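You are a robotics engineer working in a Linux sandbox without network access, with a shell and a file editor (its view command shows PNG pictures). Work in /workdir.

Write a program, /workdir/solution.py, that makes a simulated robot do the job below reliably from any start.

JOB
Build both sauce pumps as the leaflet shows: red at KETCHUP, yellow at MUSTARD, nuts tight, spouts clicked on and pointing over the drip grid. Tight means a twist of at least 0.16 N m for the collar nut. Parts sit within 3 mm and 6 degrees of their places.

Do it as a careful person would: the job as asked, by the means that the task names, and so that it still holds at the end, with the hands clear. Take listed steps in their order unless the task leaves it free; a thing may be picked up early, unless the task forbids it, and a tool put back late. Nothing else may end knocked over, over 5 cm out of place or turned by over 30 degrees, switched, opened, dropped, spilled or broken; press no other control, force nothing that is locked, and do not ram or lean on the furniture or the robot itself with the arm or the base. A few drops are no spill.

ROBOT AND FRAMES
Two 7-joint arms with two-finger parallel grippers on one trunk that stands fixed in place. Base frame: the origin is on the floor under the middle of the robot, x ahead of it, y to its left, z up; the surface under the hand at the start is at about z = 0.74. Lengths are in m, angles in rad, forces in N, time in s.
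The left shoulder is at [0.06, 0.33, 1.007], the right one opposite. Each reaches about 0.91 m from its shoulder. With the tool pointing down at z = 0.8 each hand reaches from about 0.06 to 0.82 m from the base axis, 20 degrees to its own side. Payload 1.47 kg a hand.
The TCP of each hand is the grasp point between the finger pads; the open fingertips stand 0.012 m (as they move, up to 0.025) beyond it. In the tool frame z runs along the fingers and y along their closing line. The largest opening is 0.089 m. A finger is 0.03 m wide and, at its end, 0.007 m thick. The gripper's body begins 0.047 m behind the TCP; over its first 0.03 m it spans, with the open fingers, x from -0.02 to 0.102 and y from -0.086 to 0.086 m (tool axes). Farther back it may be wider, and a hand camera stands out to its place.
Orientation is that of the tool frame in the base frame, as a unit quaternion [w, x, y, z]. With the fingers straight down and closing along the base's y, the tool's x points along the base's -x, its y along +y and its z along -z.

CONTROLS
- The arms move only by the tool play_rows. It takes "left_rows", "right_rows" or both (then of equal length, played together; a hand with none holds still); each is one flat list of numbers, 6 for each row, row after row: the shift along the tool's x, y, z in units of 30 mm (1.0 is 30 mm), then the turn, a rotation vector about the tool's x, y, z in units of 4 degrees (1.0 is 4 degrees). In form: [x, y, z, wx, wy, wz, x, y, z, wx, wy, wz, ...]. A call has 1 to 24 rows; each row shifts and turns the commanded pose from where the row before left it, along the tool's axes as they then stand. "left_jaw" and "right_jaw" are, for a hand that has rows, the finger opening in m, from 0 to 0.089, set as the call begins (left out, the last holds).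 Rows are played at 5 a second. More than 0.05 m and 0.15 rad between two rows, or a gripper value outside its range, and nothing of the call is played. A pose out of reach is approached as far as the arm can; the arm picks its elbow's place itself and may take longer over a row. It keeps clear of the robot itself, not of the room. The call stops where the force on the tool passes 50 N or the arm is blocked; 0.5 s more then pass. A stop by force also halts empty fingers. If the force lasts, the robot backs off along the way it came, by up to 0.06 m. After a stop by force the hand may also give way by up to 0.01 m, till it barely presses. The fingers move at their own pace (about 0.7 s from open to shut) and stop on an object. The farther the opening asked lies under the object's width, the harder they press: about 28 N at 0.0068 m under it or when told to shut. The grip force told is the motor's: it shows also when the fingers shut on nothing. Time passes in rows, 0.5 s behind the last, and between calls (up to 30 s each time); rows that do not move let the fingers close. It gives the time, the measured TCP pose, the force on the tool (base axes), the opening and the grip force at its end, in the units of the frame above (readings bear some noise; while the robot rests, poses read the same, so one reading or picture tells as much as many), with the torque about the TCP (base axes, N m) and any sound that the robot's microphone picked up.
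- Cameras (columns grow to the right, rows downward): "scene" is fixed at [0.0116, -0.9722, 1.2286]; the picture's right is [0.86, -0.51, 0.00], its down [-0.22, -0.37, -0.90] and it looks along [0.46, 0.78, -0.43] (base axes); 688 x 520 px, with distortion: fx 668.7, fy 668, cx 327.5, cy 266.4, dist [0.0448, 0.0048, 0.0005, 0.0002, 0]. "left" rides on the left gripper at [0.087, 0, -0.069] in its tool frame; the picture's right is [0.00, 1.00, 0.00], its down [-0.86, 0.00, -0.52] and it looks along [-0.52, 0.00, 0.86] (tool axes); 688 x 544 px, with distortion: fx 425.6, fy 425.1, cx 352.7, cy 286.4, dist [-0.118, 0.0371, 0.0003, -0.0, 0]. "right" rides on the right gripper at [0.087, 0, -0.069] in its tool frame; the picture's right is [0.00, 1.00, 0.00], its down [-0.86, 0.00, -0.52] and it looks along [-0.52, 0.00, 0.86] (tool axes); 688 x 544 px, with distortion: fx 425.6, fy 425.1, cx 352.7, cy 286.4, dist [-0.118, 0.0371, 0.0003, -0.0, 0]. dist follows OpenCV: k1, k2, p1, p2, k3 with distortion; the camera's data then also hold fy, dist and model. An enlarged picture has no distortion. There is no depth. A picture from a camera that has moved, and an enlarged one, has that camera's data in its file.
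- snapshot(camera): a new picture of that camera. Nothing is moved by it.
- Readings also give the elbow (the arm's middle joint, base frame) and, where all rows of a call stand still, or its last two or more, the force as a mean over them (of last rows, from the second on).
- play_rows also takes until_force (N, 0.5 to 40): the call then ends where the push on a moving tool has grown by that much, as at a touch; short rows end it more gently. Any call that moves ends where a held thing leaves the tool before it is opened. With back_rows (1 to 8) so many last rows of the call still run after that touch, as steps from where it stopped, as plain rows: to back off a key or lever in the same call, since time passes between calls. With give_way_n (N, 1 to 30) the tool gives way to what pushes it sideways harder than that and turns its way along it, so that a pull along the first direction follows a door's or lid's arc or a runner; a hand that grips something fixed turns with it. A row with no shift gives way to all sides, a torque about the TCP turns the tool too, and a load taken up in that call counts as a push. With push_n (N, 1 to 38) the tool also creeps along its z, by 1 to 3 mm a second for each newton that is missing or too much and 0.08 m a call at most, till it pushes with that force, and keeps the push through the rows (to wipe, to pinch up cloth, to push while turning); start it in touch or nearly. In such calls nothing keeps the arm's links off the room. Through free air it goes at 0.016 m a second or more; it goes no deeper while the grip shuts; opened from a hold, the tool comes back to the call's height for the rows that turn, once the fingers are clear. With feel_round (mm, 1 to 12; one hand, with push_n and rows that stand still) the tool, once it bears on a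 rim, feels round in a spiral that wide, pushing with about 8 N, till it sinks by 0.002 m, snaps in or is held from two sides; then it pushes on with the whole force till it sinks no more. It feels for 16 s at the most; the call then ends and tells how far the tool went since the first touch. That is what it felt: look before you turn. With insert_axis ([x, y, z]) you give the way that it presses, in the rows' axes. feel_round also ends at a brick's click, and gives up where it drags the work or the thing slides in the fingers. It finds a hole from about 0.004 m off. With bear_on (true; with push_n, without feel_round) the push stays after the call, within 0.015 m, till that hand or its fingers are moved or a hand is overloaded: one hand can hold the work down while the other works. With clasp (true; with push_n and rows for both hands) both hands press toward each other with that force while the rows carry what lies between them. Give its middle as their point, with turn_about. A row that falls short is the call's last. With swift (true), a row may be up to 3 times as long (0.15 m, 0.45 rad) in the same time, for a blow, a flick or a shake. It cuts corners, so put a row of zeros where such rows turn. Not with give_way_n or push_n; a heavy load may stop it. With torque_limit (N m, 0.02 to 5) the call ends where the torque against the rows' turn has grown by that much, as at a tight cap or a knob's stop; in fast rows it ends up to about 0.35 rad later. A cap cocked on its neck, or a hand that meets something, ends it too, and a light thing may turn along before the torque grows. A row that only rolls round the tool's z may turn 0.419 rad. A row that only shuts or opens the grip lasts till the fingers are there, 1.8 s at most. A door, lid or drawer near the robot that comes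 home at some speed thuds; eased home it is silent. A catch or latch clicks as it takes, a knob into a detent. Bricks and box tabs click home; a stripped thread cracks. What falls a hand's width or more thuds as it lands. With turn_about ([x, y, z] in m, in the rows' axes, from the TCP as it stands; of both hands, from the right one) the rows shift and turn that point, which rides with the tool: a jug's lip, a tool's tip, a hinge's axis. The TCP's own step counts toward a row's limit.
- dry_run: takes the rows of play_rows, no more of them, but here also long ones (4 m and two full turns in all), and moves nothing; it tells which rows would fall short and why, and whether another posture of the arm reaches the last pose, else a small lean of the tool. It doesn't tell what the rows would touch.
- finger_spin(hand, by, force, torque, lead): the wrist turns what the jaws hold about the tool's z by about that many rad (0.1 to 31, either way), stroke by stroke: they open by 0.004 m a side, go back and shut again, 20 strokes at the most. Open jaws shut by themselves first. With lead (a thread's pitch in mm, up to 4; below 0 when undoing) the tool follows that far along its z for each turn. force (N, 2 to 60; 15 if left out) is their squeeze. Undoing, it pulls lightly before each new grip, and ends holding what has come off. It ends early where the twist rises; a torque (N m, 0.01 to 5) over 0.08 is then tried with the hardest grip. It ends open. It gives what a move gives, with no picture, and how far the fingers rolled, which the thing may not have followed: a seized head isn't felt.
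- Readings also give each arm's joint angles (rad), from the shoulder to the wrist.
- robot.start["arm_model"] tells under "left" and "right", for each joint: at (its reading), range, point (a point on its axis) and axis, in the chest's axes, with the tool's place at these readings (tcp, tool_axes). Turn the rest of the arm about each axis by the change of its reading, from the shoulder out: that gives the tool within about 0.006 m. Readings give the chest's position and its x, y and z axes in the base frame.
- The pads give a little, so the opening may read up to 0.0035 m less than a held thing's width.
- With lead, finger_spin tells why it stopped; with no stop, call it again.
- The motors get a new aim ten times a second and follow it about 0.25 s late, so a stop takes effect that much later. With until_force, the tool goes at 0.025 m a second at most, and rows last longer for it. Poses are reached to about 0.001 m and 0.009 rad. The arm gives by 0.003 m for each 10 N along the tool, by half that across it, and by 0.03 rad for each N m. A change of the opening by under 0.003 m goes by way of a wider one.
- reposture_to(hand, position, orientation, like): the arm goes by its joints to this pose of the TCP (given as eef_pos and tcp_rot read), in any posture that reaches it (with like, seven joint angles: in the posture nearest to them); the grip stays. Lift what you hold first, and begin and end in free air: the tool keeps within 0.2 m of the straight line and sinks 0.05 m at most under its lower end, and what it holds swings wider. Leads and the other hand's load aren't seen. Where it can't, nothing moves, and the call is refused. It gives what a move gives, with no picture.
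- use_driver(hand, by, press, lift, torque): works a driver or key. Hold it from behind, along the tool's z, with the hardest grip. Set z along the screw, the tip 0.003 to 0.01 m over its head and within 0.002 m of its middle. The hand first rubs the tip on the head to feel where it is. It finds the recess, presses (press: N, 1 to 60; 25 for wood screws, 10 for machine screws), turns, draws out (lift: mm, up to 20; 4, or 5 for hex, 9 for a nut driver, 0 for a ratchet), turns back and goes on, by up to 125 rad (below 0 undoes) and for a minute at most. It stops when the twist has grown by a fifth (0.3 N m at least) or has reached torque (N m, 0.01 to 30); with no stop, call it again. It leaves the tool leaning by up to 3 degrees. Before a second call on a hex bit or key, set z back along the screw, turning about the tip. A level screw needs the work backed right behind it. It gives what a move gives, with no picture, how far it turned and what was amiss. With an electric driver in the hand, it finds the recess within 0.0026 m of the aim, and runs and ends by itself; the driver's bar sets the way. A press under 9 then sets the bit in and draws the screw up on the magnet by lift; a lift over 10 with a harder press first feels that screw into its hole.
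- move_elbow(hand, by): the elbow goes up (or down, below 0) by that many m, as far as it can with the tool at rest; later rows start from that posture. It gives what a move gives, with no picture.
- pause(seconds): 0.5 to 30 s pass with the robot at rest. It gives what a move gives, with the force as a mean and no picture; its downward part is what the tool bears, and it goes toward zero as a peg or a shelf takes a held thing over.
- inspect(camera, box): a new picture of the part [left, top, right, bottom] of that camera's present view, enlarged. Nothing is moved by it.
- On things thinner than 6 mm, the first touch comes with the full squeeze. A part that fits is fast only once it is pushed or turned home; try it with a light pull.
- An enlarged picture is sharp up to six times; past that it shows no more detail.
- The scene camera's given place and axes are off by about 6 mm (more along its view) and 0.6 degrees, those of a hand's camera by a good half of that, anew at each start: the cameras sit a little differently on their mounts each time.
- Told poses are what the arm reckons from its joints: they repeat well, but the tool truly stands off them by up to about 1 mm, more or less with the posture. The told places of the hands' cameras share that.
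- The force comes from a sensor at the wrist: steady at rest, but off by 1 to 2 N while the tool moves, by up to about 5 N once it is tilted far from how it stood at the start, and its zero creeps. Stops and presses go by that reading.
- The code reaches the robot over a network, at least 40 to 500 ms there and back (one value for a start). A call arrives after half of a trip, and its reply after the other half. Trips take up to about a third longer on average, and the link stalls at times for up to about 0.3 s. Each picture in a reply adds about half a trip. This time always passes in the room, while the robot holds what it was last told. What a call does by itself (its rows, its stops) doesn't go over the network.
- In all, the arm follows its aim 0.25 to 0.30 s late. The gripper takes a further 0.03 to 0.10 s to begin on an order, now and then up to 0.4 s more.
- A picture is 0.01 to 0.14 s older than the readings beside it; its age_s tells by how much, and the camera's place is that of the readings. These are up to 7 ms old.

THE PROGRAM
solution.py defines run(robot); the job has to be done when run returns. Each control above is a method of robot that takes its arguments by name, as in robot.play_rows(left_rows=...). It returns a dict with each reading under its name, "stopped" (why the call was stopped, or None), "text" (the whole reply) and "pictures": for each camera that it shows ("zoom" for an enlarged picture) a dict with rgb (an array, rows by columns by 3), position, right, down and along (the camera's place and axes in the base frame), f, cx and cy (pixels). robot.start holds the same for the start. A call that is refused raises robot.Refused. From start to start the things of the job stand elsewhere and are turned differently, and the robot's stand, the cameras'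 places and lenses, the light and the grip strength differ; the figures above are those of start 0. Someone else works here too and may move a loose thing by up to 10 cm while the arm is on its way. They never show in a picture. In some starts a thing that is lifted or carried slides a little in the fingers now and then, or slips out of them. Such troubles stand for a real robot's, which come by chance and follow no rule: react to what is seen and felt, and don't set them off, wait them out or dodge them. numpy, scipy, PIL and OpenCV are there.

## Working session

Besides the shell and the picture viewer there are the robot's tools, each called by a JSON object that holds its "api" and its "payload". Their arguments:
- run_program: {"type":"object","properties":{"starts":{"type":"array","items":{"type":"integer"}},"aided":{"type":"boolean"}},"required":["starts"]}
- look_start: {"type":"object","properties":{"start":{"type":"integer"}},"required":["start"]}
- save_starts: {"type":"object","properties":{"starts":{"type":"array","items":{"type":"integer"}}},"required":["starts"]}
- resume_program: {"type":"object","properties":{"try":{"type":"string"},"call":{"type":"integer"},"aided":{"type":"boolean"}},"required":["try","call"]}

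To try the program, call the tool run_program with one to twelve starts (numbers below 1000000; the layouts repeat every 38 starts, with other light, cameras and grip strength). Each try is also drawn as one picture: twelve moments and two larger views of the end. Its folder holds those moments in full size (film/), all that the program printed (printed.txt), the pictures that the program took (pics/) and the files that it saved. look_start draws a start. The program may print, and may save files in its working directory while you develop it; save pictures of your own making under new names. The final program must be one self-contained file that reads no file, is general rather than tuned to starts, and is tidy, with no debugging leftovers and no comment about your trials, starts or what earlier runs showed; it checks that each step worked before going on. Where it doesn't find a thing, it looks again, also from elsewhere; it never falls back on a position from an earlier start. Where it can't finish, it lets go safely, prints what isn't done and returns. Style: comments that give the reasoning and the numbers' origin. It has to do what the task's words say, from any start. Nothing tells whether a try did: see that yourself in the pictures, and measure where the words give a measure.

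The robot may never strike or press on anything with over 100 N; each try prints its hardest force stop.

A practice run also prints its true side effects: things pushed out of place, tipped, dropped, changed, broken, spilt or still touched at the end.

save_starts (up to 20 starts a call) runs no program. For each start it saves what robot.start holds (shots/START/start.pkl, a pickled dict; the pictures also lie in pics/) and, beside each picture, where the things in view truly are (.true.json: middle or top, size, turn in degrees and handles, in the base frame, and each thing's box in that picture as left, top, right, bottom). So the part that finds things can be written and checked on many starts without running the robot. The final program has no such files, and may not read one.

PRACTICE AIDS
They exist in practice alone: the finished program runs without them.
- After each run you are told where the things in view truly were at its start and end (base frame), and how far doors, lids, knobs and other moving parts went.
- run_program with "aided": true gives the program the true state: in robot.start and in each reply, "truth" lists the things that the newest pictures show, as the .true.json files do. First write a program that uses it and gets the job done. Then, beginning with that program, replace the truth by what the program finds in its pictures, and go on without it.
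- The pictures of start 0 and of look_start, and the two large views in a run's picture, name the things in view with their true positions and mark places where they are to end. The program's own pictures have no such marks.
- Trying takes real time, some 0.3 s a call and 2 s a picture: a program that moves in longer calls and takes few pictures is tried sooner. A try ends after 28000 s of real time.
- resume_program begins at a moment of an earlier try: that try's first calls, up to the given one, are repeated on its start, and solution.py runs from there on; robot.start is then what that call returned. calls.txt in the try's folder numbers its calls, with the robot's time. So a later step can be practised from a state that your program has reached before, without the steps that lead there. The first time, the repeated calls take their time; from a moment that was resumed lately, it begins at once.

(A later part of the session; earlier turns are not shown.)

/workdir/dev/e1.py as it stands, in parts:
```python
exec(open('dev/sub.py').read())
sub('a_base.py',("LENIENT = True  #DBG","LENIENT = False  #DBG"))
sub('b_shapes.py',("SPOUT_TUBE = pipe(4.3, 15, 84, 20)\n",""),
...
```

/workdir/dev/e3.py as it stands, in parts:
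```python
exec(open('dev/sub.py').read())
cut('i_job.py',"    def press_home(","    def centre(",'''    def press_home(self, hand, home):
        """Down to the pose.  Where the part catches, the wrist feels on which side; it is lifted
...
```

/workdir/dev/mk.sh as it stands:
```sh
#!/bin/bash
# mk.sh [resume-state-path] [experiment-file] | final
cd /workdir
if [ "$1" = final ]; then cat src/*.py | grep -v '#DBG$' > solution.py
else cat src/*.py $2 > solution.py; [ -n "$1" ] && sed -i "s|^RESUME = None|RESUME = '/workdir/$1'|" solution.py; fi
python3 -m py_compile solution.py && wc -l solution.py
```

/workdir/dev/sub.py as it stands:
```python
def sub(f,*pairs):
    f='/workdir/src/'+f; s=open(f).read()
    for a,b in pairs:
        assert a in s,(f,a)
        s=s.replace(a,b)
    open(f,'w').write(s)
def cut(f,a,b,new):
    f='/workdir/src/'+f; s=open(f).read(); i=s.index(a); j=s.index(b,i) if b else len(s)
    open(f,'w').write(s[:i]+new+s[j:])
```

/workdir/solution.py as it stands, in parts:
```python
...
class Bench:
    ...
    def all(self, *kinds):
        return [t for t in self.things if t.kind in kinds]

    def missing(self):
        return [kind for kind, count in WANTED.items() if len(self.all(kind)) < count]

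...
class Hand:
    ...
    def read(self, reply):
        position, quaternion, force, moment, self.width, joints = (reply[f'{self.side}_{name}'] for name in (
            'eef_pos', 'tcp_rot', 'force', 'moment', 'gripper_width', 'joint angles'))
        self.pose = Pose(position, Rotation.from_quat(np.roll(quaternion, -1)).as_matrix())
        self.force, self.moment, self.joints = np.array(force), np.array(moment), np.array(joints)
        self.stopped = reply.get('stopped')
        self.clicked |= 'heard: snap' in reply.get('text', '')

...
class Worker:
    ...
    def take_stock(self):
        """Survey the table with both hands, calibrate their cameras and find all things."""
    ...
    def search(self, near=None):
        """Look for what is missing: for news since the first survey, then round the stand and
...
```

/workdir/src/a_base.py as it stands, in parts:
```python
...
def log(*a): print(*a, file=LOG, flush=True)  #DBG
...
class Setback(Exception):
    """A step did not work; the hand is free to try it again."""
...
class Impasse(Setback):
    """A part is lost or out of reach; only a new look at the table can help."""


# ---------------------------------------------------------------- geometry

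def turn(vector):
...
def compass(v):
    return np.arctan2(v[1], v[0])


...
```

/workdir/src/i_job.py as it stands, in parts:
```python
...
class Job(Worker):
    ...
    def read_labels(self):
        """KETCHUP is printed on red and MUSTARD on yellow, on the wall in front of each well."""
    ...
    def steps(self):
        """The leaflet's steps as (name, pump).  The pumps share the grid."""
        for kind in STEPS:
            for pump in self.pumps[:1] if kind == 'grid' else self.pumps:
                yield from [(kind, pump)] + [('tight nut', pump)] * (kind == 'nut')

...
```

```bash
cd /workdir && sed -n 1540,1960p solution.py
```

```text
        columns, failures = self.bench.columns(spare=[thing]), Counter()
        for cost, grasp, width, opening, release in sorted(options, key=lambda o: o[0]):
            for hand in sorted(self.hands, key=lambda h: apart(h.shoulder, thing.pose.p)):
                manner = hand, round(tilt_of(release @ grasp), 1), round(release.R[2, 2], 1)  # like ways fail alike
                if failures[manner] < 3 and self.admits(hand, thing, thing.pose, grasp, opening, self.margin):
                    for pose in (spot.pose @ release for spot in spots):
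                        if (is_handy(hand, pose, grasp) and sideways(pose @ thing.shape.cloud, columns).min() > 0.008
                                and self.admits(hand, thing, pose, grasp, opening, 0.007)):
                            return Rescue(hand, grasp, width, opening, pose)
                    failures[manner] += 1

    def can_take(self, thing):
        return self.rescue(thing) if thing.fallen else self.route(thing, Place(thing.pose), None)

    def blocker(self, thing):
        """The loose neighbour without which a hand could get at the part, if there is one."""
        loose = [t for t in self.bench.all(*GRIPS) if not t.pump and not t.fallen and t is not thing]
        for other in sorted(loose, key=lambda t: apart(t.pose.p, thing.pose.p))[:4]:
            without = Planner(Bench(t for t in self.bench.things if t is not other), self.hands)
            if without.can_take(thing) and self.can_take(other):
                return other

    def spots(self, thing, toward, yaws=None):
        """Free places to set a thing down, the handiest first.  All that lies between the
        things on the table is table too."""
        feet = [t.pose @ t.shape.corners if t.kind in ('tray', 'stand') else [t.pose.p] for t in self.bench.things]
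        hull = cv2.convexHull(np.concatenate(feet)[:, :2].astype(np.float32))
        points = lattice(np.arange(0.25, 0.85, 0.01), np.arange(-0.6, 0.6, 0.01), [TABLE])
        inland = np.array([cv2.pointPolygonTest(hull, tuple(p[:2]), True) for p in points])
        points = points[inland > 0.4 * thing.shape.radius + 0.02]
        columns = self.bench.columns(spare=[thing])
        free = sideways(points, columns) - thing.shape.radius
        elbow_room = free[:, columns[:, 6] > TABLE + 0.03].min(1, initial=0.08)
        cost = apart(points, thing.pose.p) + apart(points, toward) - 4 * elbow_room - 4 * free.min(1, initial=0.025)
        points = points[np.argsort(cost)][free.min(1)[np.argsort(cost)] > 0.009]
        while len(points):
            spot = Pose(points[0]).at_height(self.bench.floor(points[0]))
            points = points[apart(points, spot.p) > 0.05]
            for yaw in np.arange(0, PERIOD.get(thing.kind, 0.1), np.pi / 4) if yaws is None else yaws:
                if sideways(spot @ spun(yaw) @ thing.shape.cloud, columns).min() > 0.008:
                    yield Place(spot @ spun(yaw))

    def relay(self, thing, end, later):
        """A spot and the route to it, from where the planner later can take the part to its end."""
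        best = None
        for count, spot in enumerate(self.spots(thing, end.pose.p) if self.can_take(thing) else ()):
            first = self.route(thing, Place(thing.pose), spot)
            second = first and later.route(thing, spot, end, GRIPS[thing.kind].lean)
            if second and (not best or first.cost + second.cost < best[0]):
                best = first.cost + second.cost, spot, first
            if count > (8 if best else 40):
                break
        return best


# ---------------------------------------------------------------- getting about and looking

class Worker:
    """Moves the hands over the bench, and keeps what is known of the bench up to date."""

    def __init__(self, robot):
        self.hands = [Hand(robot, 'right'), Hand(robot, 'left')]
        self.bench = Bench()
        self.planner = Planner(self.bench, self.hands)
        self.close_planner = Planner(self.bench, self.hands, 0.0)  # the last resort; the force guard makes it safe
        self.parked = []
        self.first_views = []
        self.misses = []  # where the fingers did not find what the pictures showed

    def park(self, hand):
        """High up at its own side, out of the other arm's way."""
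        if hand not in self.parked:
            side = np.sign(hand.shoulder[1])
            self.travel(hand, Pose([0.27, 0.58 * side, 1.13], aim(0.9 * side)))
            self.parked.append(hand)

    def go(self, hand, goal, jaw=None):
        """To a pose in free air, once the other hand is out of the way."""
        for other in self.hands:
            if other is not hand:
                self.park(other)
        self.parked = [other for other in self.parked if other is not hand]
        self.travel(hand, goal, jaw)

    def travel(self, hand, goal, jaw=None):
        """Straight if the way is short and clear; else over everything by the joints, and down.
        A part is carried in short legs, each no higher than it has to be."""
        room, way = self.planner.room(hand, max(hand.width, jaw or 0)), between(hand.target, goal, 0.015)
        short = apart(hand.pose.p, goal.p) < 0.15 and abs(hand.roll(goal) - hand.roll(hand.pose)) < 0.7
        if not short or min(map(room, way)) < min(room(hand.pose), room(goal), 0.015) - 0.002:
            last = hand.posture(hand.drawn_in(goal))
            if hand.thing and last is not None:
                for joints in np.linspace(hand.joints, last, 2 + int(apart(hand.pose.p, goal.p) / 0.15))[1:-1]:
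                    self.hop(hand, hand.forward(joints)[0].at_height(hand.target.p[2]), room)
            self.hop(hand, goal, room)
        if np.linalg.norm(hand.target.p - goal.p) > 1e-4 or short or jaw:
            hand.move(goal, jaw)

    def hop(self, hand, goal, room):
        """Up to the lowest height from which the swing to over the goal is clear, and across.
        The joints don't keep quite in step, so a wide swing may sag, by 0.05 m at the most."""
        shares = np.linspace(0, 1, 25)
        for z in np.arange(min(hand.pose.p[2], goal.p[2]), 1.3, 0.015):
            start, end = (hand.drawn_in(p.at_height(max(z, p.p[2]))) for p in (hand.target, goal))
            first, last = hand.posture(start, hand.joints), hand.posture(end)
            if last is None:
                continue
            first = hand.joints if first is None else first
            sags = min(0.02 * np.abs(last - first)[:6].max(), 0.05) * np.sqrt(np.abs(np.sin(np.pi * shares)))
            way = (hand.forward(first + share * (last - first))[0] for share in shares)
            if all(room(pose.shifted(-sag * UP)) > 0.028 for pose, sag in zip(way, sags)):
                if start.p[2] > hand.pose.p[2] + 0.002:
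                    hand.move(start)
                return hand.swing(end)
        raise Setback(f'the {hand.side} hand finds no clear way')

    def overlook(self, hand, eye, tilt=CAMERA_TILT, points=None):
        """A picture from about there, in a list that is empty if the camera can't get there."""
        room = self.planner.room(hand, hand.width)
        for z in np.arange(eye[2], 1.3, 0.04):
            for lean in (tilt, 0.35, 0.15, 0.0):  # near the shoulder the wrist needs the room
                R = aim(hand.bearing(eye), lean)
                pose = hand.drawn_in(Pose(np.r_[eye[:2], z] - R @ CAMERA, R)).shifted(-0.001 * level(hand.bearing(eye)))
                if hand.reaches(pose) and room(pose) > 0.028:
                    self.go(hand, pose)
                    return [hand.look(points)]
        return []

    def survey(self, hand, height=0.45, rows=3):
        """Overlapping pictures of the hand's half of the table.  From 0.45 m the fingers
        clear everything, the leaflet included, and every spot shows in two or more."""
        ys = (-0.62, -0.14) if hand.side == 'right' else (0.5, 0.06)
        xs, views = np.linspace(0.36, 0.76, rows), []
        if hand.width < 0.08:
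            self.go(hand, hand.target, 0.089)  # open fingers hide the least
        for column, y in enumerate(np.linspace(*ys, rows)):
            for x in xs[::-1] if column % 2 else xs:
                views += self.overlook(hand, np.array([x, y, TABLE + height]))
        return views

    def look_round(self, place, half=None):
        """Pictures of a place from four sides, enlarged to half on either side of it if given.
        An arm gets its camera round a place from 0.38 to 0.72 m from its shoulder."""
        hand = min(self.hands, key=lambda h: max(apart(h.shoulder, place), 0.57) + 0.03 * (h in self.parked))
        ahead, distance, views = level(hand.bearing(place)), apart(hand.shoulder, place), []
        points = half and place + lattice([-half, half], [-half, half], [0])
        for along, across in ((1, 1), (1, -1), (-1, -1), (-1, 1)):
            beyond = 0.075 * along + np.clip(distance, 0.38, 0.72) - distance
            eye = place + beyond * ahead + 0.085 * across * np.cross(UP, ahead) + 0.26 * UP
            tilt = 0.4 - np.arctan(beyond / 0.26)  # so that the place shows above the fingers
            views += self.overlook(hand, eye, tilt, points)
        return views

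    def calibrate(self, hand, views):
        """Look down on the nearest jar from four sides, by rolling the wrist."""
        for jar in sorted(sight_jars(views), key=lambda pose: apart(pose.p, hand.shoulder))[:2]:
            bearing, top, near = hand.bearing(jar.p), jar.p + SHAPES['jar'].height * UP, []
            for tilt in np.arange(0, 0.7, 0.05):
                lean = turn(tilt * np.cross(level(bearing), UP))
                poses = [Pose(top + 0.1 * lean @ UP, lean @ aim(bearing + k * np.pi / 4)) for k in (-3, -1, 1, 3)]
                if hand.stretch(poses[0]) < REACH - 0.008:
                    break
            above = poses[0].shifted(0.12 * UP - 0.06 * level(bearing))
            self.go(hand, above)
            for pose in poses:
                hand.move(pose)
                near.append(hand.look())
            hand.move(Pose(above.p, hand.pose.R))
            around = np.concatenate([view.colours(jar @ SHAPES['jar'].visible(circle(58, 0), view.eye - jar.p)[:, :3])
                                     for view in near])
            on_tray = is_colour('teal', around).sum() > is_colour('pale', around).sum()
            jar = jar.at_height(TRAY_FLOOR if on_tray else TABLE)
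            far = [view for view in views if len(view.colours(top[None])) and apart(view.eye, top) < 0.3]
            mount, quality = calibrate(near, far, jar)
            if quality > 0.8:
                hand.mount = mount
                for view in views:
                    view.remount(mount)
                return True
        return False

    def take_stock(self):
        """Survey the table with both hands, calibrate their cameras and find all things."""
        views = []
        for hand in self.hands:
            for _ in range(3):
                own = self.survey(hand)
                self.bench.things = list(filter(None, [find_leaflet(views + own)]))
                if self.calibrate(hand, own):
                    break
            else:
                raise Setback(f'the {hand.side} camera could not be calibrated on a jar')
            views += own
        self.bench.things = list(filter(None, [find_leaflet(views)]))
        self.recognise(views, LARGE)
        self.recognise(views, WANTED, CLEAR)
        self.find(views)
        self.first_views = views

    def recognise(self, views, kinds, least=0.45, extra=0):
        """Add the missing things of these kinds that the views show upright, and give them."""
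        eyes, added = np.array([view.eye for view in views]), []
        corners = eyes.min(0) - 0.2, eyes.max(0) + 0.2
        coarse, fine = Plan(views, *corners, 0.0024), Plan(views, *corners, 0.0012)
        for kind in kinds:
            count = WANTED.get(kind, 2) - len(self.bench.all(kind))
            if count > 0:
                added += self.bench.detect(coarse if kind in LARGE else fine, kind, count + extra, least)
        return added

    def review(self, views):
        """Follow what has been nudged, and forget the parts that no longer stand where they did."""
        for thing in [t for t in self.bench.all('tray', *FALLEN) if not t.pump]:
            if not thing.fallen and (pose := self.bench.refit(views, thing)):
                thing.pose = pose
            else:
                self.bench.things.remove(thing)
        self.recognise(views, ['tray'])
        if not any(self.bench.refit(views, stand) for stand in self.bench.all('stand')):
            known, self.bench.things = self.bench.things, self.bench.all('leaflet')
            found, self.bench.things = self.recognise(views, ['stand']), known
            if not self.bench.all('stand'):
                self.bench.things += found
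            elif found:
                self.shift_stand(found[0].pose)

    @property
    def stand(self):
        return self.bench.all('stand')[0]

    def shift_stand(self, pose):
        """The stand stands loose, and all that is built goes where it goes."""
        change = pose @ self.stand.pose.inverse()
        for thing in [self.stand] + [t for t in self.bench.things if t.pump]:
            thing.pose = change @ thing.pose

    def examine(self, kind, places):
        """Look closely for a part at these places; add the best find, and tell whether there is one.
        Parts earn merits of 0.35 to 0.8, the large ones more; look-alikes seldom over 0.4."""
        searcher, best = Searcher(self.bench, kind), (0.43 if kind in ('grid', 'jar', 'lid') else 0.28, None)
        for place in places:
            views = self.look_round(place, SHAPES[kind].reach + 0.03)
            merit, thing = searcher.identify(views, place)
            if thing:
                merit -= 0.1 * sum(apart(thing.middle, miss) < 0.02 for miss in self.misses)
                best = max(best, (merit, thing), key=lambda found: found[0])
            if best[0] > 0.5:
                break
        self.bench.things += filter(None, best[1:])
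        return best[1] is not None

    def find(self, views):
        """Examine the places where the views may show a missing part."""
        for kind in FALLEN if views else ():
            while kind in self.bench.missing():
                standing = self.recognise(views, [kind], extra=2)
                self.bench.things = [t for t in self.bench.things if t not in standing]
                places = chain((t.middle for t in standing), Searcher(self.bench, kind).suspects(views))
                if not self.examine(kind, places):
                    break

    def search(self, near=None):
        """Look for what is missing: for news since the first survey, then round the stand and
        round where it was last, then everywhere from lower down."""
        views = sum((self.survey(hand) for hand in sorted(self.hands, key=self.parked.count)), [])
        for view in views:
            view.earlier = next((old for old in self.first_views if np.linalg.norm(old.eye - view.eye) < 0.004), None)
        self.review(views)
        self.find(views)
        places = [] if near is None else [np.r_[near[:2], TABLE + 0.03]]
        for place in [t.middle for t in self.bench.all('stand')] + places:
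            if self.bench.missing():
                self.find(self.look_round(place))
        for hand in self.hands:
            if self.bench.missing():
                self.find(self.survey(hand, 0.3, 4))

    def vantage(self, hand, R, focus, shape, pose):
        """A pose, with the axes R if it can be, from which most of a shape shows, from near by."""
        room, options = self.planner.room(hand, hand.width), []
        screens = finger_solids(hand.width)
        if hand.thing:
            screens += [Solid(hand.hold @ s.pose, s.half + 0.002, s.is_round) for s in hand.thing.shape.solids]
        whole = sum(map(len, shape.edges)) or 80
        for handicap, axes in ((0.0, R), (0.25, aim(hand.bearing(focus), 0.4))):
            for ahead, aside, distance in lattice([0.0, 0.02, 0.045], [0, -0.03, 0.03], [0.07, 0.1, 0.13, 0.17, 0.22]):
                tool = Pose(focus - axes @ [ahead, aside, distance], axes)
                if hand.reaches(tool) and room(tool) > 0.015:
                    lens = hand.lens_at(tool)
                    points = shape.outline(pose, lens.eye)[:, :3]
                    pixels = lens.project(points)
                    shown = ((pixels > 15) & (pixels < np.array(lens.rgb.shape[1::-1]) - 15)).all(1)
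                    for screen in screens:
                        shown &= ~screen.hides(tool.inverse() @ points, CAMERA)
                    options.append((shown.sum() / whole - 1.5 * distance - 5 * abs(aside) - handicap, tool))
        if not options:
            raise Setback(f'the {hand.side} hand has no room to look')
        return max(options, key=lambda option: option[0])[1]

    def measure(self, hand, thing, R, focus=None):
        """Look at a thing from close by and update its pose.  Tells whether it was there."""
        focus = thing.pose @ (thing.shape.height * UP) if focus is None else focus
        shape = self.bench.as_seen(thing, focus)
        self.go(hand, self.vantage(hand, R, focus, shape, thing.pose))
        outline = shape.outline(thing.pose, hand.lens_at(hand.pose).eye)[:, :3]
        view = hand.look((outline[:, None] + lattice([-0.01, 0.01], [-0.01, 0.01], [0])).reshape(-1, 3))
        if hand.thing:
            view.cover(hand.thing.shape.solids, hand.pose @ hand.hold, 0.004)
        pose = thing.pose
        # Round parts are searched finely throughout: their rims lie close enough to be mixed up.
        for half, step in ((0.0075, 0.0015), (0.0016, 0.0004)) if thing.kind in PERIOD else ((0.0075, 0.0003),):
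            yaws = spread(half / 0.08, step / 0.08) if thing.kind in PERIOD else [0.0]
            shifts = lattice(spread(half, step), spread(half, step), [0])
            pose = scan([view], shape, [pose.turned(yaw * UP, focus) for yaw in yaws], shifts, step)
        if thing.kind == 'spout':  # from afar, its thin tube tells its turn only to about 0.3 rad
            turned = [pose.turned(yaw * UP, focus) for yaw in spread(0.4, 0.006)]
            pose = scan([view], shape, turned, np.zeros((1, 3)), 0.0005)
        elif thing.kind == 'grid':
            pose = right_slat([view], pose)
        leeway = [0.01, 0.01, 0, 0, 0, 0.1 * (thing.kind in PERIOD)]
        pose, (share,) = fit([view], shape, pose, leeway, Pose(focus))
        colour = colour_of([view], shape, pose, 0.3)
        if share < 0.45 or not colour or thing.colour not in (None, colour):
            return False
        thing.pose = pose
        return True

    def look_at_held(self, hand):
        before = hand.pose @ hand.hold
        return hand.look(np.concatenate([before @ solid.corners(0.008) for solid in hand.thing.shape.solids]))

    def memorise(self, hand):
        """Note how the part looks in the fingers while its pose is still known.  The ball's
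        mirror images and the spring's like coils would mislead, and their seats forgive a slide."""
        if hand.thing.kind not in ('ball', 'spring'):
            view, shape, known = self.look_at_held(hand), hand.thing.shape, hand.pose @ hand.hold
            pose, share = fit_held(view, shape, known, hand.pads())
            if share > 0.4:
                hand.likeness = Likeness(view, shape, pose, known)

    def gauge(self, hand):
        """Follow a slide in the fingers, and tell of it.  Under 1.5 mm the grip is the surer."""
        if hand.likeness and len(hand.likeness.rows) > 20:
            view, before, corners = self.look_at_held(hand), hand.pose @ hand.hold, hand.thing.shape.corners
            pose, share = hand.likeness.locate(view, before, hand.pads(), hand.jolted)
            if share > 0.45 and np.abs(pose @ corners - before @ corners).max() > 0.0015:
                hand.hold = hand.pose.inverse() @ pose
                return True
        return False


# ---------------------------------------------------------------- the job

# The leaflet's steps in their order.  on: what the part is centred on.  Then the height of its
# foot over the table where it can first touch, where the fingers let go, and where it rests.
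# Ball and spring are let go at the cylinder's mouth, which is narrower than a finger.
Step = namedtuple('Step', 'on entry release rest')
STEPS = {
    'grid': Step('stand', 66, 8, 8),
    'jar': Step('stand', 66, 8, 8),
    'lid': Step('jar', 108, 101, 101),
    'cylinder': Step('lid', 123, 31, 31),
    'ball': Step('cylinder', 143, 143.5, 35),
    'spring': Step('cylinder', 143, 110.5, 36.5),
    'plunger': Step('cylinder', 143, 92, 92),
    'nut': Step('plunger', 192, 143.5, 135),
    'ring': Step('plunger', 192, 148.5, 148.5),
    'spout': Step('plunger', 192, 180, 180),
}
NUT_HOME = TABLE + 0.1295  # the nut's foot once it is screwed down
NUT_PITCH = 0.002
PATIENCE = 7               # setbacks at one step before it is given up; an impasse counts as three
TIGHT = 0.18               # N m; the task's 0.16 and the wrist sensor's noise


class Pump:
    def __init__(self, colour, x):
        self.colour, self.x = colour, x  # its well's place along the stand
        self.parts = {}
        self.clicked = False             # whether its spout has been pressed home


class Job(Worker):
    def __init__(self, robot):
        super().__init__(robot)
        self.pumps, self.last_seen = [], None

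    def read_labels(self):
        """KETCHUP is printed on red and MUSTARD on yellow, on the wall in front of each well."""
        stand, views, votes = self.stand.pose, self.first_views, 0
        for look_again in (False, True):
            if look_again:
                front = stand @ [0, -0.2, 0.35]
                views = self.overlook(min(self.hands, key=lambda h: apart(h.shoulder, front)), front)
            for side in (-1, 1):
                label = stand @ (lattice(side * WELL_X + spread(36, 4), [-31], [37, 46, 55]) * MM)
                for view in self.bench.views_of(views, label.mean(0) - 0.004 * stand.R[:, 1]):
                    rgb = view.colours(label)
                    votes += side * (is_colour('red', rgb).sum() - is_colour('yellow', rgb).sum())
            if abs(votes) > 30:
                self.pumps = [Pump('red', np.sign(votes) * WELL_X), Pump('yellow', -np.sign(votes) * WELL_X)]
                return
        raise Setback('the labels on the stand could not be read')

    def seat(self, kind, pump, height):
        """A part's pose at that height over its seat: on what it goes into, as last measured."""
        stand, base = self.stand.pose, pump.parts.get(STEPS[kind].on)
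        point = stand @ (np.array([0, RECESS_Y, 0] if kind == 'grid' else [pump.x, WELL_Y, 0]) * MM)
        R = stand.R @ turn(-np.pi / 2 * UP) if kind == 'spout' else stand.R
        return Pose(base.pose @ (base.shape.height * UP) if base else point, R).at_height(TABLE + height * MM)

    def goal(self, kind, pump):
        step = STEPS[kind]
        return Place(self.seat(kind, pump, step.release), (step.entry - step.release + 14) * MM)

    def loose(self, kind, colour=None):
        standing = [t for t in self.bench.all(kind) if not t.pump and not t.fallen]
        return [t for t in standing if t.colour in (None, colour or t.colour)]

    # Taking and setting down.
```

```bash
cd /workdir && sed -n 1960,2400p solution.py
```

```text
    def take(self, hand, thing, tool, before, width, opening):
        """Go from the pose before onto the part, shut the fingers, and check that they hold it."""
        self.go(hand, before, opening)
        hand.lower(tool)
        if np.linalg.norm(hand.pose.p - tool.p) > 0.0025:
            self.bench.blocked.append(tool)
            trouble = 'met something at'
        else:
            hand.set_jaw(0.0)
            if abs(hand.width - width) < 0.003:
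                hand.thing, hand.hold, hand.held_width = thing, hand.pose.inverse() @ thing.pose, hand.width
                # The fingers centre the part along their closing line; along the pads it stays put.
                hand.hold.p[1] = (tool.inverse() @ thing.pose).p[1]
                hand.likeness, hand.jolted = None, False
                return self.bench.things.remove(thing)
            hand.set_jaw(opening)
            trouble = 'did not close on'
        hand.move(before)
        if thing.fallen or any(apart(thing.middle, miss) < 0.005 for miss in self.misses):
            self.forget(thing)
        self.misses.append(thing.middle)
        raise Setback(f'the fingers {trouble} the {thing}')

    def grip(self, thing, route):
        hand, grip, spin = route.hand, GRIPS[thing.kind], spun(route.first_spin)
        if not self.measure(hand, thing, (thing.pose @ spin @ route.grasp).R):
            self.forget(thing)
            raise Setback(f'the {thing} is not where it was seen')
        tool = thing.pose @ spin @ route.grasp
        above = tool.shifted((thing.shape.height - grip.tips[0] * MM + 0.01) * UP)
        self.take(hand, thing, tool, above, grip.width * MM, route.opening)
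        hand.hold = hand.hold @ spin

    def pick(self, thing, route):
        self.grip(thing, route)
        self.memorise(route.hand)
        route.hand.move(route.hand.target.shifted(0.035 * UP))  # clear of the trays' rims and holders

    def let_go(self, hand, opening):
        thing, hand.thing = hand.thing, None
        thing.pose = hand.pose @ hand.hold
        self.bench.things.append(thing)
        hand.set_jaw(opening)
        hand.move(hand.target.shifted((thing.shape.height - GRIPS[thing.kind].tips[0] * MM + 0.012) * UP))

    def stand_up(self, thing, rescue):
        """Take a fallen part, turn it in the air, let it go at a free spot, and see how it stands."""
        hand, tool = rescue.hand, thing.pose @ rescue.grasp
        self.take(hand, thing, tool, tool @ BACK_OFF, rescue.width, rescue.opening)
        hand.move(hand.target.shifted(0.035 * UP))
        tool = rescue.release @ hand.hold.inverse()
        self.go(hand, tool.shifted(0.015 * UP))
        hand.lower(tool.shifted(-0.004 * UP), 2.5, 0.02)
        hand.thing, self.last_seen = None, rescue.release.p
        hand.set_jaw(rescue.opening)
        hand.move(hand.target @ BACK_OFF)
        hand.move(hand.target.shifted((2 * thing.shape.reach) * UP))
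        if self.examine(thing.kind, [rescue.release @ thing.shape.middle]):
            self.last_seen = None

    def forget(self, thing):
        self.bench.things.remove(thing)
        self.last_seen = thing.pose.p

    def set_down(self, hand, pose, opening):
        """Stand the held part at a free place."""
        thing = hand.thing
        self.go(hand, pose.shifted(0.035 * UP) @ hand.hold.inverse())
        self.gauge(hand)
        goal = pose @ hand.hold.inverse()
        hand.move(goal.shifted(0.02 * UP))
        hand.lower(goal.shifted(-0.0015 * UP), 3.0)
        self.let_go(hand, opening)
        thing.pose = pose

    def foresee(self, kind):
        """A planner for the table as it will be once that step is done."""
        kinds = list(STEPS)[:list(STEPS).index(kind) + 1]
        built = [Thing(k, self.seat(k, pump, STEPS[k].rest)) for k in kinds for pump in self.pumps]
        return Planner(Bench([t for t in self.bench.things if t.kind not in kinds] + built), self.hands)

    def hemmed_in(self, steps):
        """A part to move now, because the growing pumps will make it, or one behind it, hard to reach."""
        for kind in steps:
            later = self.foresee(kind)
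            for thing in self.loose(kind):
                then = later.route(thing, Place(thing.pose), None)
                if not then or then.cost > 2.5:
                    now = self.planner.route(thing, Place(thing.pose), None)
                    if now and (not then or now.cost < then.cost - 1):
                        return thing
                    if not then and (other := self.planner.blocker(thing)):
                        return other

    def relay(self, thing, pump):
        """Move a part to where a hand can take it in a way that suits its seat."""
        pump = next((p for p in self.pumps if p.colour == thing.colour), pump)
        later = self.goal(thing.kind, pump), self.foresee(thing.kind)
        plan = self.planner.relay(thing, *later) or self.close_planner.relay(thing, *later)
        if not plan:
            self.forget(thing)
            raise Impasse(f'no hand can move the {thing}')
        _, spot, route = plan
        self.pick(thing, route)
        self.set_down(route.hand, spot.pose @ spun(route.last_spin), route.opening)

    # Building.

    def sight_seat(self, kind, pump, route):
        """Measure what the part goes into, with the hand turned as it will be for that, or else anyhow."""
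        seat = self.seat(kind, pump, STEPS[kind].entry) @ spun(route.last_spin)
        focus = seat.at_height(TABLE + 0.015).p if kind == 'grid' else seat.p
        return any(self.measure(route.hand, pump.parts.get(STEPS[kind].on, self.stand), R, focus)
                   for R in ((seat @ route.grasp).R, aim(route.hand.bearing(focus) + 0.5, 0.3)))

    def insert(self, pump, route, sighted):
        """Lower the held part onto its seat.  If it won't go in, measure both again."""
        hand, kind = route.hand, route.hand.thing.kind
        for attempt in range(3 if hand.likeness else 1):  # a part that can't be gauged is better gripped anew
            if (attempt or not sighted) and not self.sight_seat(kind, pump, route):
                self.last_seen = self.stand.pose.p
                raise Setback(f'the {STEPS[kind].on} is not where it was seen')
            goal = self.goal(kind, pump)
            above = goal.pose.shifted(goal.rise * UP) @ spun(route.last_spin)
            self.go(hand, above @ hand.hold.inverse())
            if self.gauge(hand):
                hand.move(above @ hand.hold.inverse())
            home, hand.clicked = (above @ hand.hold.inverse()).shifted(-goal.rise * UP), False
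            if self.press_home(hand, hand.aimed(home)):
                if kind == 'spout':
                    self.click_on(hand, pump)
                return self.centre(hand, pump)
            hand.jolted = True
            hand.move(hand.target.at_height(home.p[2] + goal.rise))
        raise Setback(f'the {hand.thing} does not go in')

    def press_home(self, hand, home):
        """Down to the pose.  A part that catches is lifted clear and tried where its seat is
        then likeliest; sliding would only drag the loose parts below along."""
        kind, goal = hand.thing.kind, home
        beyond = {'ball': 0.0, 'spring': 0.0, 'nut': 0.008, 'spout': 0.006}.get(kind, 0.0015)
        guard = 6.0 if kind in ('grid', 'jar', 'lid') else 3.0  # more would tip a tall part in the fingers
        play = 0.0014 if kind == 'cylinder' else 0.0009          # from how far off a part finds its way in
        # Only grid and lid can catch near home; with the others, a few millimetres are a slide in the fingers.
        slack = 0.002 if kind in ('grid', 'lid') else 0.005
        sense = 1 if STEPS[kind].on == 'plunger' else -1        # a hole goes toward what it bears on, a peg away
        offsets = lattice(spread(0.0036, 0.0003), spread(0.0036, 0.0003), [0])
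        odds, finds = np.exp(-(apart(offsets, 0) / 0.002) ** 2), np.exp(-(apart(offsets[:, None], offsets) / play) ** 4)
        hand.follow([], still=4)
        for attempt in range(12):
            idle = hand.force, hand.moment
            hand.lower(goal.shifted(-beyond * UP), guard, 0.016 if attempt else 0.032)
            left = hand.pose.p[2] - home.p[2]
            if left < slack or (hand.clicked and kind == 'spout'):
                return True
            if kind == 'cylinder' and 0.07 < left < 0.089:
                # It catches on a step inside the lid; 89.3 mm from home only its narrow nose is in there.
                hand.stir(goal.shifted(0.0893 * UP))
                continue
            hand.follow([hand.target.shifted(-0.0015 * UP)], still=4)
            # The wrist tells to about 8 mm where the part bears, and so on which side the seat lies.
            torque, push = hand.torque_about((hand.pose @ hand.hold).p, *idle), max((hand.force - idle[0])[2], 3.0)
            side = sense * np.cross(UP, torque) / push
            ways = offsets - (hand.pose.p - home.p) * [1, 1, 0]
            odds *= 1.1 - finds[apart(ways, 0).argmin()]
            odds *= np.exp(unit(ways) @ side / max(0.012, np.linalg.norm(side) / 1.5))
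            goal = home.shifted(offsets[(finds @ odds).argmax()])
            clear = hand.target.p[2] + 0.007
            hand.follow([hand.target.at_height(clear), goal.at_height(clear)], still=4)
        return False

    def click_on(self, hand, pump):
        """Press the held spout till it snaps, which takes about 3 N.  If no snap is heard, it
        counts as on once it has borne 10 N: lifted for a test, it would take the pump along."""
        for force in (6.0, 10.0):
            if not hand.clicked and not pump.clicked:
                hand.lower(hand.target.shifted(-0.01 * UP), force, 0.01)
        pump.clicked = True

    def aim_spout(self, thing, pump):
        """Grip a spout that already sits on its rod, press it home and turn it over the grid."""
        goal = self.goal('spout', pump)
        thing.pose = Pose(goal.pose.p, turn(thing.pose.yaw * UP))
        ends = thing, Place(thing.pose), goal, GRIPS['spout'].lean
        route = self.planner.route(*ends) or self.close_planner.route(*ends)
        if not route:
            raise Impasse('no hand has room to turn the spout')
        hand = route.hand
        self.grip(thing, route)
        try:
            hand.clicked = False
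            self.click_on(hand, pump)
            start, end, rod = hand.target, goal.pose @ hand.hold.inverse(), (hand.pose @ hand.hold).p
            angle = hand.roll(start) - hand.roll(end)  # the way round that the wrist allows
            angle += wrap(end.yaw - start.yaw - angle)
            angles = np.linspace(0, angle, 2 + int(abs(angle) / 0.05))
            hand.follow([start.turned(a * UP, rod) for a in angles], still=3, until_force=10.0)
        finally:
            self.let_go(hand, route.opening)
        self.accept(hand, thing, pump)

    def centre(self, hand, pump):
        """Jar, lid and cylinder each have 1.5 mm of play; keep that from adding up."""
        off = (self.seat('jar', pump, 0).p - (hand.pose @ hand.hold).p) * [1, 1, 0]
        if hand.thing.kind not in ('grid', 'ball', 'spring') and np.linalg.norm(off) > 0.001:
            hand.lower(hand.target.shifted(off), 3.0, 0.005)

    def look_into(self, hand, pump):
        """What lies in a pump's cylinder, from above.  The bore's floor is under half as bright as
        its wall.  The ball covers its middle and the spring its rim, each about as bright as the wall."""
        mouth = self.seat('ball', pump, STEPS['ball'].entry)
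        R = aim(hand.bearing(mouth.p), CAMERA_TILT)
        self.go(hand, Pose(mouth.p + 0.17 * UP - R @ CAMERA, R))
        view = hand.look(mouth.p + lattice([-0.02, 0.02], [-0.02, 0.02], [0]))
        depth, around = self.seat('ball', pump, STEPS['ball'].rest + 8).p, level(np.arange(90) * np.pi / 45)
        rings = (np.kron(np.linspace(*radii, 12)[:, None], around) for radii in ((2.5, 5.5), (9.8, 10.8), (15.5, 17.5)))
        middle, rim, wall = (np.median(view.colours(depth + ring * MM).mean(1)) for ring in rings)
        return [kind for kind, grey in (('ball', middle), ('spring', rim)) if grey > 0.67 * wall]

    def is_seated(self, hand, thing, pump):
        """Whether a picture, from here or from another side, shows the part where it belongs."""
        seat = thing.pose = self.seat(thing.kind, pump, STEPS[thing.kind].rest)
        if thing.kind in ('ball', 'spring'):
            return thing.kind in self.look_into(hand, pump)
        for R in (hand.pose.R, aim(hand.bearing(seat.p) - np.copysign(1.0, -hand.roll(hand.pose)), 0.2)):
            thing.pose = seat
            seen = self.measure(hand, thing, R)
            if seen and apart(thing.pose.p, seat.p) < 0.005:
                return True
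        return False

    def accept(self, hand, thing, pump):
        """Count the part as built if it is on its seat and turned right to 4 of the task's 6 degrees."""
        if not self.is_seated(hand, thing, pump):
            self.forget(thing)
            raise Setback(f'the {thing} is not on its seat')
        if abs(wrap(thing.pose.yaw - self.goal(thing.kind, pump).pose.yaw)) > np.radians(4):
            raise Setback(f'the {thing} is askew')
        thing.pump, pump.parts[thing.kind] = pump, thing

    def choose(self, kind, pump):
        """The loose part that is the handiest for this pump, and its route if there is a direct one."""
        others = [p for p in self.pumps if p is not pump and kind not in p.parts and kind != 'grid']
        options = []
        for thing in self.loose(kind, pump.colour):
            route = self.planner.route(thing, Place(thing.pose), self.goal(kind, pump), GRIPS[kind].lean)
            cost = route.cost if route else 5.0
            for other in others if not thing.colour else ():  # mind what that leaves for the other pump
                rival = self.planner.route(thing, Place(thing.pose), self.goal(kind, other), GRIPS[kind].lean)
                cost -= rival.cost if rival else 5.0
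            options.append((cost, thing, route))
        if not options:
            self.last_seen = self.stand.pose.p
            raise Impasse(f'no {kind} stands ready')
        return min(options, key=lambda option: option[0])[1:]

    def fit_part(self, kind, pump):
        for thing in self.bench.all(kind) if kind == 'spout' else ():  # never lift one that may be clicked on
            off = np.linalg.norm(thing.pose.p - self.goal(kind, pump).pose.p)
            if thing.colour == pump.colour and off < (0.03 if pump.clicked else 0.008):
                return self.aim_spout(thing, pump)
        for thing in [t for t in self.bench.all(*RIGHTING) if t.fallen and not t.pump]:
            if rescue := self.planner.rescue(thing):
                return self.stand_up(thing, rescue)
            if other := self.planner.blocker(thing):
                return self.relay(other, pump)
            if rescue := self.close_planner.rescue(thing):
                return self.stand_up(thing, rescue)
        if kind in ('jar', 'cylinder', 'plunger') and not any(kind in p.parts for p in self.pumps):  # these add height
            while thing := self.hemmed_in(list(STEPS)[list(STEPS).index(kind) + 1:]):
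                self.relay(thing, pump)
        thing, route = self.choose(kind, pump)
        if not route:
            reachable = self.planner.route(thing, Place(thing.pose), None)
            return self.relay(thing if reachable else self.planner.blocker(thing) or thing, pump)
        hand, sighted = route.hand, self.sight_seat(kind, pump, route)
        try:
            self.pick(thing, route)
            self.insert(pump, route, sighted)
        except Slip:  # over its seat it may have dropped home, but a spout would not be clicked on
            if kind == 'spout' or apart((hand.pose @ hand.hold).p, self.goal(kind, pump).pose.p) > 0.03:
                raise
        self.let_go(hand, route.opening)
        self.accept(hand, thing, pump)

    # The collar nut.  The cylinder is not keyed to the lid and turns along unless it is pressed
    # down, and the nut slides in a grip from 20 N on.  So the fingertips turn it from on top.

    def strokes(self, nut):
        """A hand, and the longest clockwise run of poses in which its fingertips stand on the nut."""
        top = nut.pose @ (nut.shape.height * UP)
        for tilt in (0.0, 0.1, 0.2, 0.3, 0.45):
            for hand in sorted(self.hands, key=lambda h: apart(h.shoulder, top)):
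                room, runs = self.planner.room(hand, 0.029, nut, nut.pose), [[]]
                for heading in hand.bearing(top) + np.arange(1.7, -1.7, -0.14):
                    R = aim(heading, tilt)
                    pose = Pose(top - R @ [-0.015 * (tilt > 0), 0, fingertip(0.029)], R)
                    if hand.reaches(pose.shifted(0.01 * UP)) and room(pose) > 0.005:
                        runs[-1].append(pose)
                    else:
                        runs.append([])
                if max(map(len, runs)) > 10:
                    return hand, max(runs, key=len)
        raise Setback('no hand has room to turn the nut')

    def twist(self, hand, start, push, angles, legs=1):
        """One stroke under a push, through these angles so many times over.
        Gives the nut's height at its end, and the twists felt after the legs."""
        idle = hand.force, hand.moment
        if not hand.lower(start.shifted(-0.02 * UP), 3.0):
            raise Setback('the fingertips did not find the nut')
        touch, felt = hand.target, []
        for force in [*range(12, push, 12), push, push]:
            # A push bends the arm outward; give way by its 1.3 N/mm so as not to shove the stand.
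            sideways_force = (hand.force - idle[0]) * [1, 1, 0]
            hand.follow([hand.target.shifted(np.clip(sideways_force / 1300, -0.004, 0.004))], still=2, push_n=force)
        tips = np.array([-0.015 * (start.R[2, 0] > 0.05), 0, fingertip(hand.width)])
        while len(felt) < legs and not hand.stopped:
            hand.follow([hand.target.turned(-a * UP, hand.target @ tips) for a in angles], still=0, push_n=push)
            felt.append(hand.torque_about(hand.pose @ tips, *idle)[2])
        foot = (hand.pose @ tips)[2] - SHAPES['nut'].height
        if hand.stopped:  # the arm has backed off by itself, so the last reading tells nothing
            felt, end = felt[:-1], hand.pose
        else:  # the push has taken the command about 0.7 mm deeper for each newton; unbend the same way
            hand.target = hand.target.shifted(-0.0007 * push * UP)
            end = touch.turned(-legs * angles[-1] * UP, touch @ tips)
        hand.follow(between(hand.target, end, 0.01), still=0)
        hand.move(end.shifted(0.01 * UP))
        return foot, felt

    def tighten(self, pump):
        """Run the nut down its three turns lightly, then press and turn until it has taken the
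        twist three times.  A leaning or far-stretched arm can't keep the hardest push."""
        nut = pump.parts['nut']
        hand, poses = self.strokes(nut)
        start, foot, angles = poses[0], nut.pose.p[2], 0.14 * np.arange(1, len(poses))
        self.go(hand, start.shifted(0.055 * UP), 0.029)  # over the plunger's rod
        hand.move(start.shifted(0.012 * UP))
        hardest = 33 if tilt_of(start) > 0.05 else 36  # N
        turned, pressed, push = 0.0, 0, hardest
        for _ in range(24):
            hover = start.shifted((foot - nut.pose.p[2] + 0.008) * UP)
            for _ in range(2):  # coming off the nut may be told as losing it, which stops the move
                back = (hover.yaw - hand.target.yaw + 0.5) % (2 * np.pi) - 0.5
                way_back = np.linspace(back, 0, int(abs(back) / 0.13) + 2)
                hand.follow([hover.turned(-a * UP, nut.pose.p) for a in way_back])
                if not hand.stopped:
                    break
            if foot > NUT_HOME + NUT_PITCH * (turned > 5 * np.pi):
                foot, _ = self.twist(hand, hover, 12, angles)
                turned += angles[-1]
                continue
            foot, felt = self.twist(hand, hover, push, 0.04 * np.arange(1, 9), 3 - pressed)
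            push = min(push + 1, hardest) if len(felt) == 3 - pressed else max(push - 3, 30)
            pressed += sum(twist > TIGHT for twist in felt)
            if pressed == 3:
                break
        hand.move(hand.target.shifted(0.055 * UP))
        nut.pose = nut.pose.at_height(foot)
        if pressed < 3:
            raise Setback('the nut does not come tight')
        nut.pose = nut.pose.at_height(NUT_HOME)
        pump.parts['tight nut'] = nut
        self.measure(hand, nut, hand.pose.R)

    # Going on after a setback.

    def empty_hands(self):
        for hand in self.hands:
            if hand.has_lost_hold():
                hand.thing, self.last_seen = None, hand.pose.p
                hand.move(hand.target.shifted(0.03 * UP))
            if hand.thing:
                opening = GRIPS[hand.thing.kind].openings[-1] * MM
                hand.thing.pose = hand.pose @ hand.hold
                for spot in self.planner.spots(hand.thing, hand.pose.p):
                    spin = self.planner.best_spin(hand, hand.thing, spot, hand.hold.inverse(), opening)[1]
                    if spin is not None:
                        self.set_down(hand, spot.pose @ spun(spin), opening)
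                        break

    def recover(self):
        self.empty_hands()
        if self.last_seen is not None:
            near, self.last_seen = self.last_seen, None
            self.search(near)

    def achieve(self, name, pump):
        """Repeat a step until the pump has that part.  A round may only clear the way."""
        setbacks = 0
        for _ in range(15):
            if name in pump.parts or setbacks >= PATIENCE:
                break
            try:
                self.recover()
                if name in STEPS:
                    self.fit_part(name, pump)
                else:
                    self.tighten(pump)
            except Setback as setback:
                print(f'{name} of the {pump.colour} pump: {setback}')
                setbacks += 3 if isinstance(setback, Impasse) else 1
        if name not in pump.parts:
            raise Setback(f'gave up on the {name} of the {pump.colour} pump')

    def steps(self):
        """The leaflet's steps as (name, pump).  The pumps share the grid."""
        for kind in STEPS:
            for pump in self.pumps[:1] if kind == 'grid' else self.pumps:
                yield from [(kind, pump)] + [('tight nut', pump)] * (kind == 'nut')

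    def build(self):
        if not self.pumps:
            self.take_stock()
            if self.bench.missing():
                self.search()
            if not self.bench.all('stand'):
                raise Setback('the stand was not found')
            self.read_labels()
        for name, pump in self.steps():
            self.achieve(name, pump)


def run(robot):
    job = Job(robot)
    try:
        job.build()
        print('Both pumps are built.')
    except Setback as setback:
        undone = [f'{name} ({pump.colour} pump)' for name, pump in job.steps() if name not in pump.parts]
        print(f'Stopped: {setback}.  Not done: {", ".join(undone) or "everything"}.')
    try:
        job.empty_hands()
        for hand in job.hands:
            job.park(hand)
    except Setback as setback:
        print(f'The hands are not put away: {setback}.')
```

```bash
cd /workdir && tail -22 src/a_base.py | cut -c1-150 && cat > /tmp/e.py <<'EOF'
exec(open('dev/sub.py').read())
sub('i_job.py',
("""    def build(self):
        if not self.pumps:
            self.take_stock()
            if self.bench.missing():
                self.search()
            if not self.bench.all('stand'):
                raise Setback('the stand was not found')
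            self.read_labels()
        for name, pump in self.steps():
""","""    def prepare(self):
        if self.pumps: return  #DBG
        self.take_stock()
        if self.bench.missing():
            self.search()
        if not self.bench.all('stand'):
            raise Setback('the stand was not found')
        self.read_labels()

    def build(self):
        self.prepare()
        for name, pump in self.steps():
"""),
("""            except Setback as setback:
                log('SETBACK', setback)  #DBG
""","""            except TROUBLES as setback:
                log('SETBACK', setback, traceback.format_exc() * (not isinstance(setback, Setback)))  #DBG
"""),
("""    except Setback as setback:
        undone""","""    except TROUBLES as setback:
        undone"""),
("""    except Setback as setback:
        print(f'The hands""","""    except TROUBLES as setback:
        print(f'The hands"""))
sub('a_base.py',
('''    """A part is lost or out of reach; only a new look at the table can help."""
''','''    """A part is lost or out of reach; only a new look at the table can help."""


TROUBLES = (Setback, ValueError, cv2.error)  # the last two come of a picture that shows nothing to fit
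'''))
EOF
python3 /tmp/e.py && dev/mk.sh final && python3 - <<'EOF'
import re
s=open('/workdir/solution.py').read()
print([s[:m.start()].count('\n') for m in re.finditer(r'\n{4,}',s)], max(map(len,s.split('\n'))))
EOF
```

```text
            return Pose(self @ other.p, self.R @ other.R)
        return np.asarray(other) @ self.R.T + self.p

    def inverse(self):
        return Pose(-self.R.T @ self.p, self.R.T)

    def shifted(self, by):
        return Pose(self.p + by, self.R)

    def at_height(self, z):
        return Pose([self.p[0], self.p[1], z], self.R)

    def turned(self, vector, about):
        R = turn(vector)
        return Pose(about + R @ (self.p - about), R @ self.R)

    @property
    def yaw(self):
        return compass(self.R[:, 0])

    def __repr__(self): return f'[{self.p[0]*1e3:.1f} {self.p[1]*1e3:.1f} {self.p[2]*1e3:.1f} y{np.degrees(self.yaw):.1f} t{np.degrees(np.arccos(min(1

2402 solution.py
[118] 120
```

```bash
cd /workdir && python3 - <<'EOF'
s=open('src/a_base.py').read()
s=s.replace("        return compass(self.R[:, 0])\n\n    def __repr__","        return compass(self.R[:, 0])\n    def __repr__")
open('src/a_base.py','w').write(s)
EOF
dev/mk.sh final && python3 - <<'EOF'
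import re
s=open('/workdir/solution.py').read()
print([s[:m.start()].count('\n') for m in re.finditer(r'\n{4,}',s)], max(map(len,s.split('\n'))))
print([l for l in s.split('\n') if re.search(r'\blog\(|pickle|open\(|DBG|truth|time\.',l)])
EOF
python3 -c "import solution" && cp -r src src_bak_1215 && cp solution.py dev/final_1215.py; python3 -c "print([(n,n%38) for n in (117,119,121,122,124,126,128,130,131,134,138,144)])"
```

```text
2401 solution.py
[] 120
[]
[(117, 3), (119, 5), (121, 7), (122, 8), (124, 10), (126, 12), (128, 14), (130, 16), (131, 17), (134, 20), (138, 24), (144, 30)]
```

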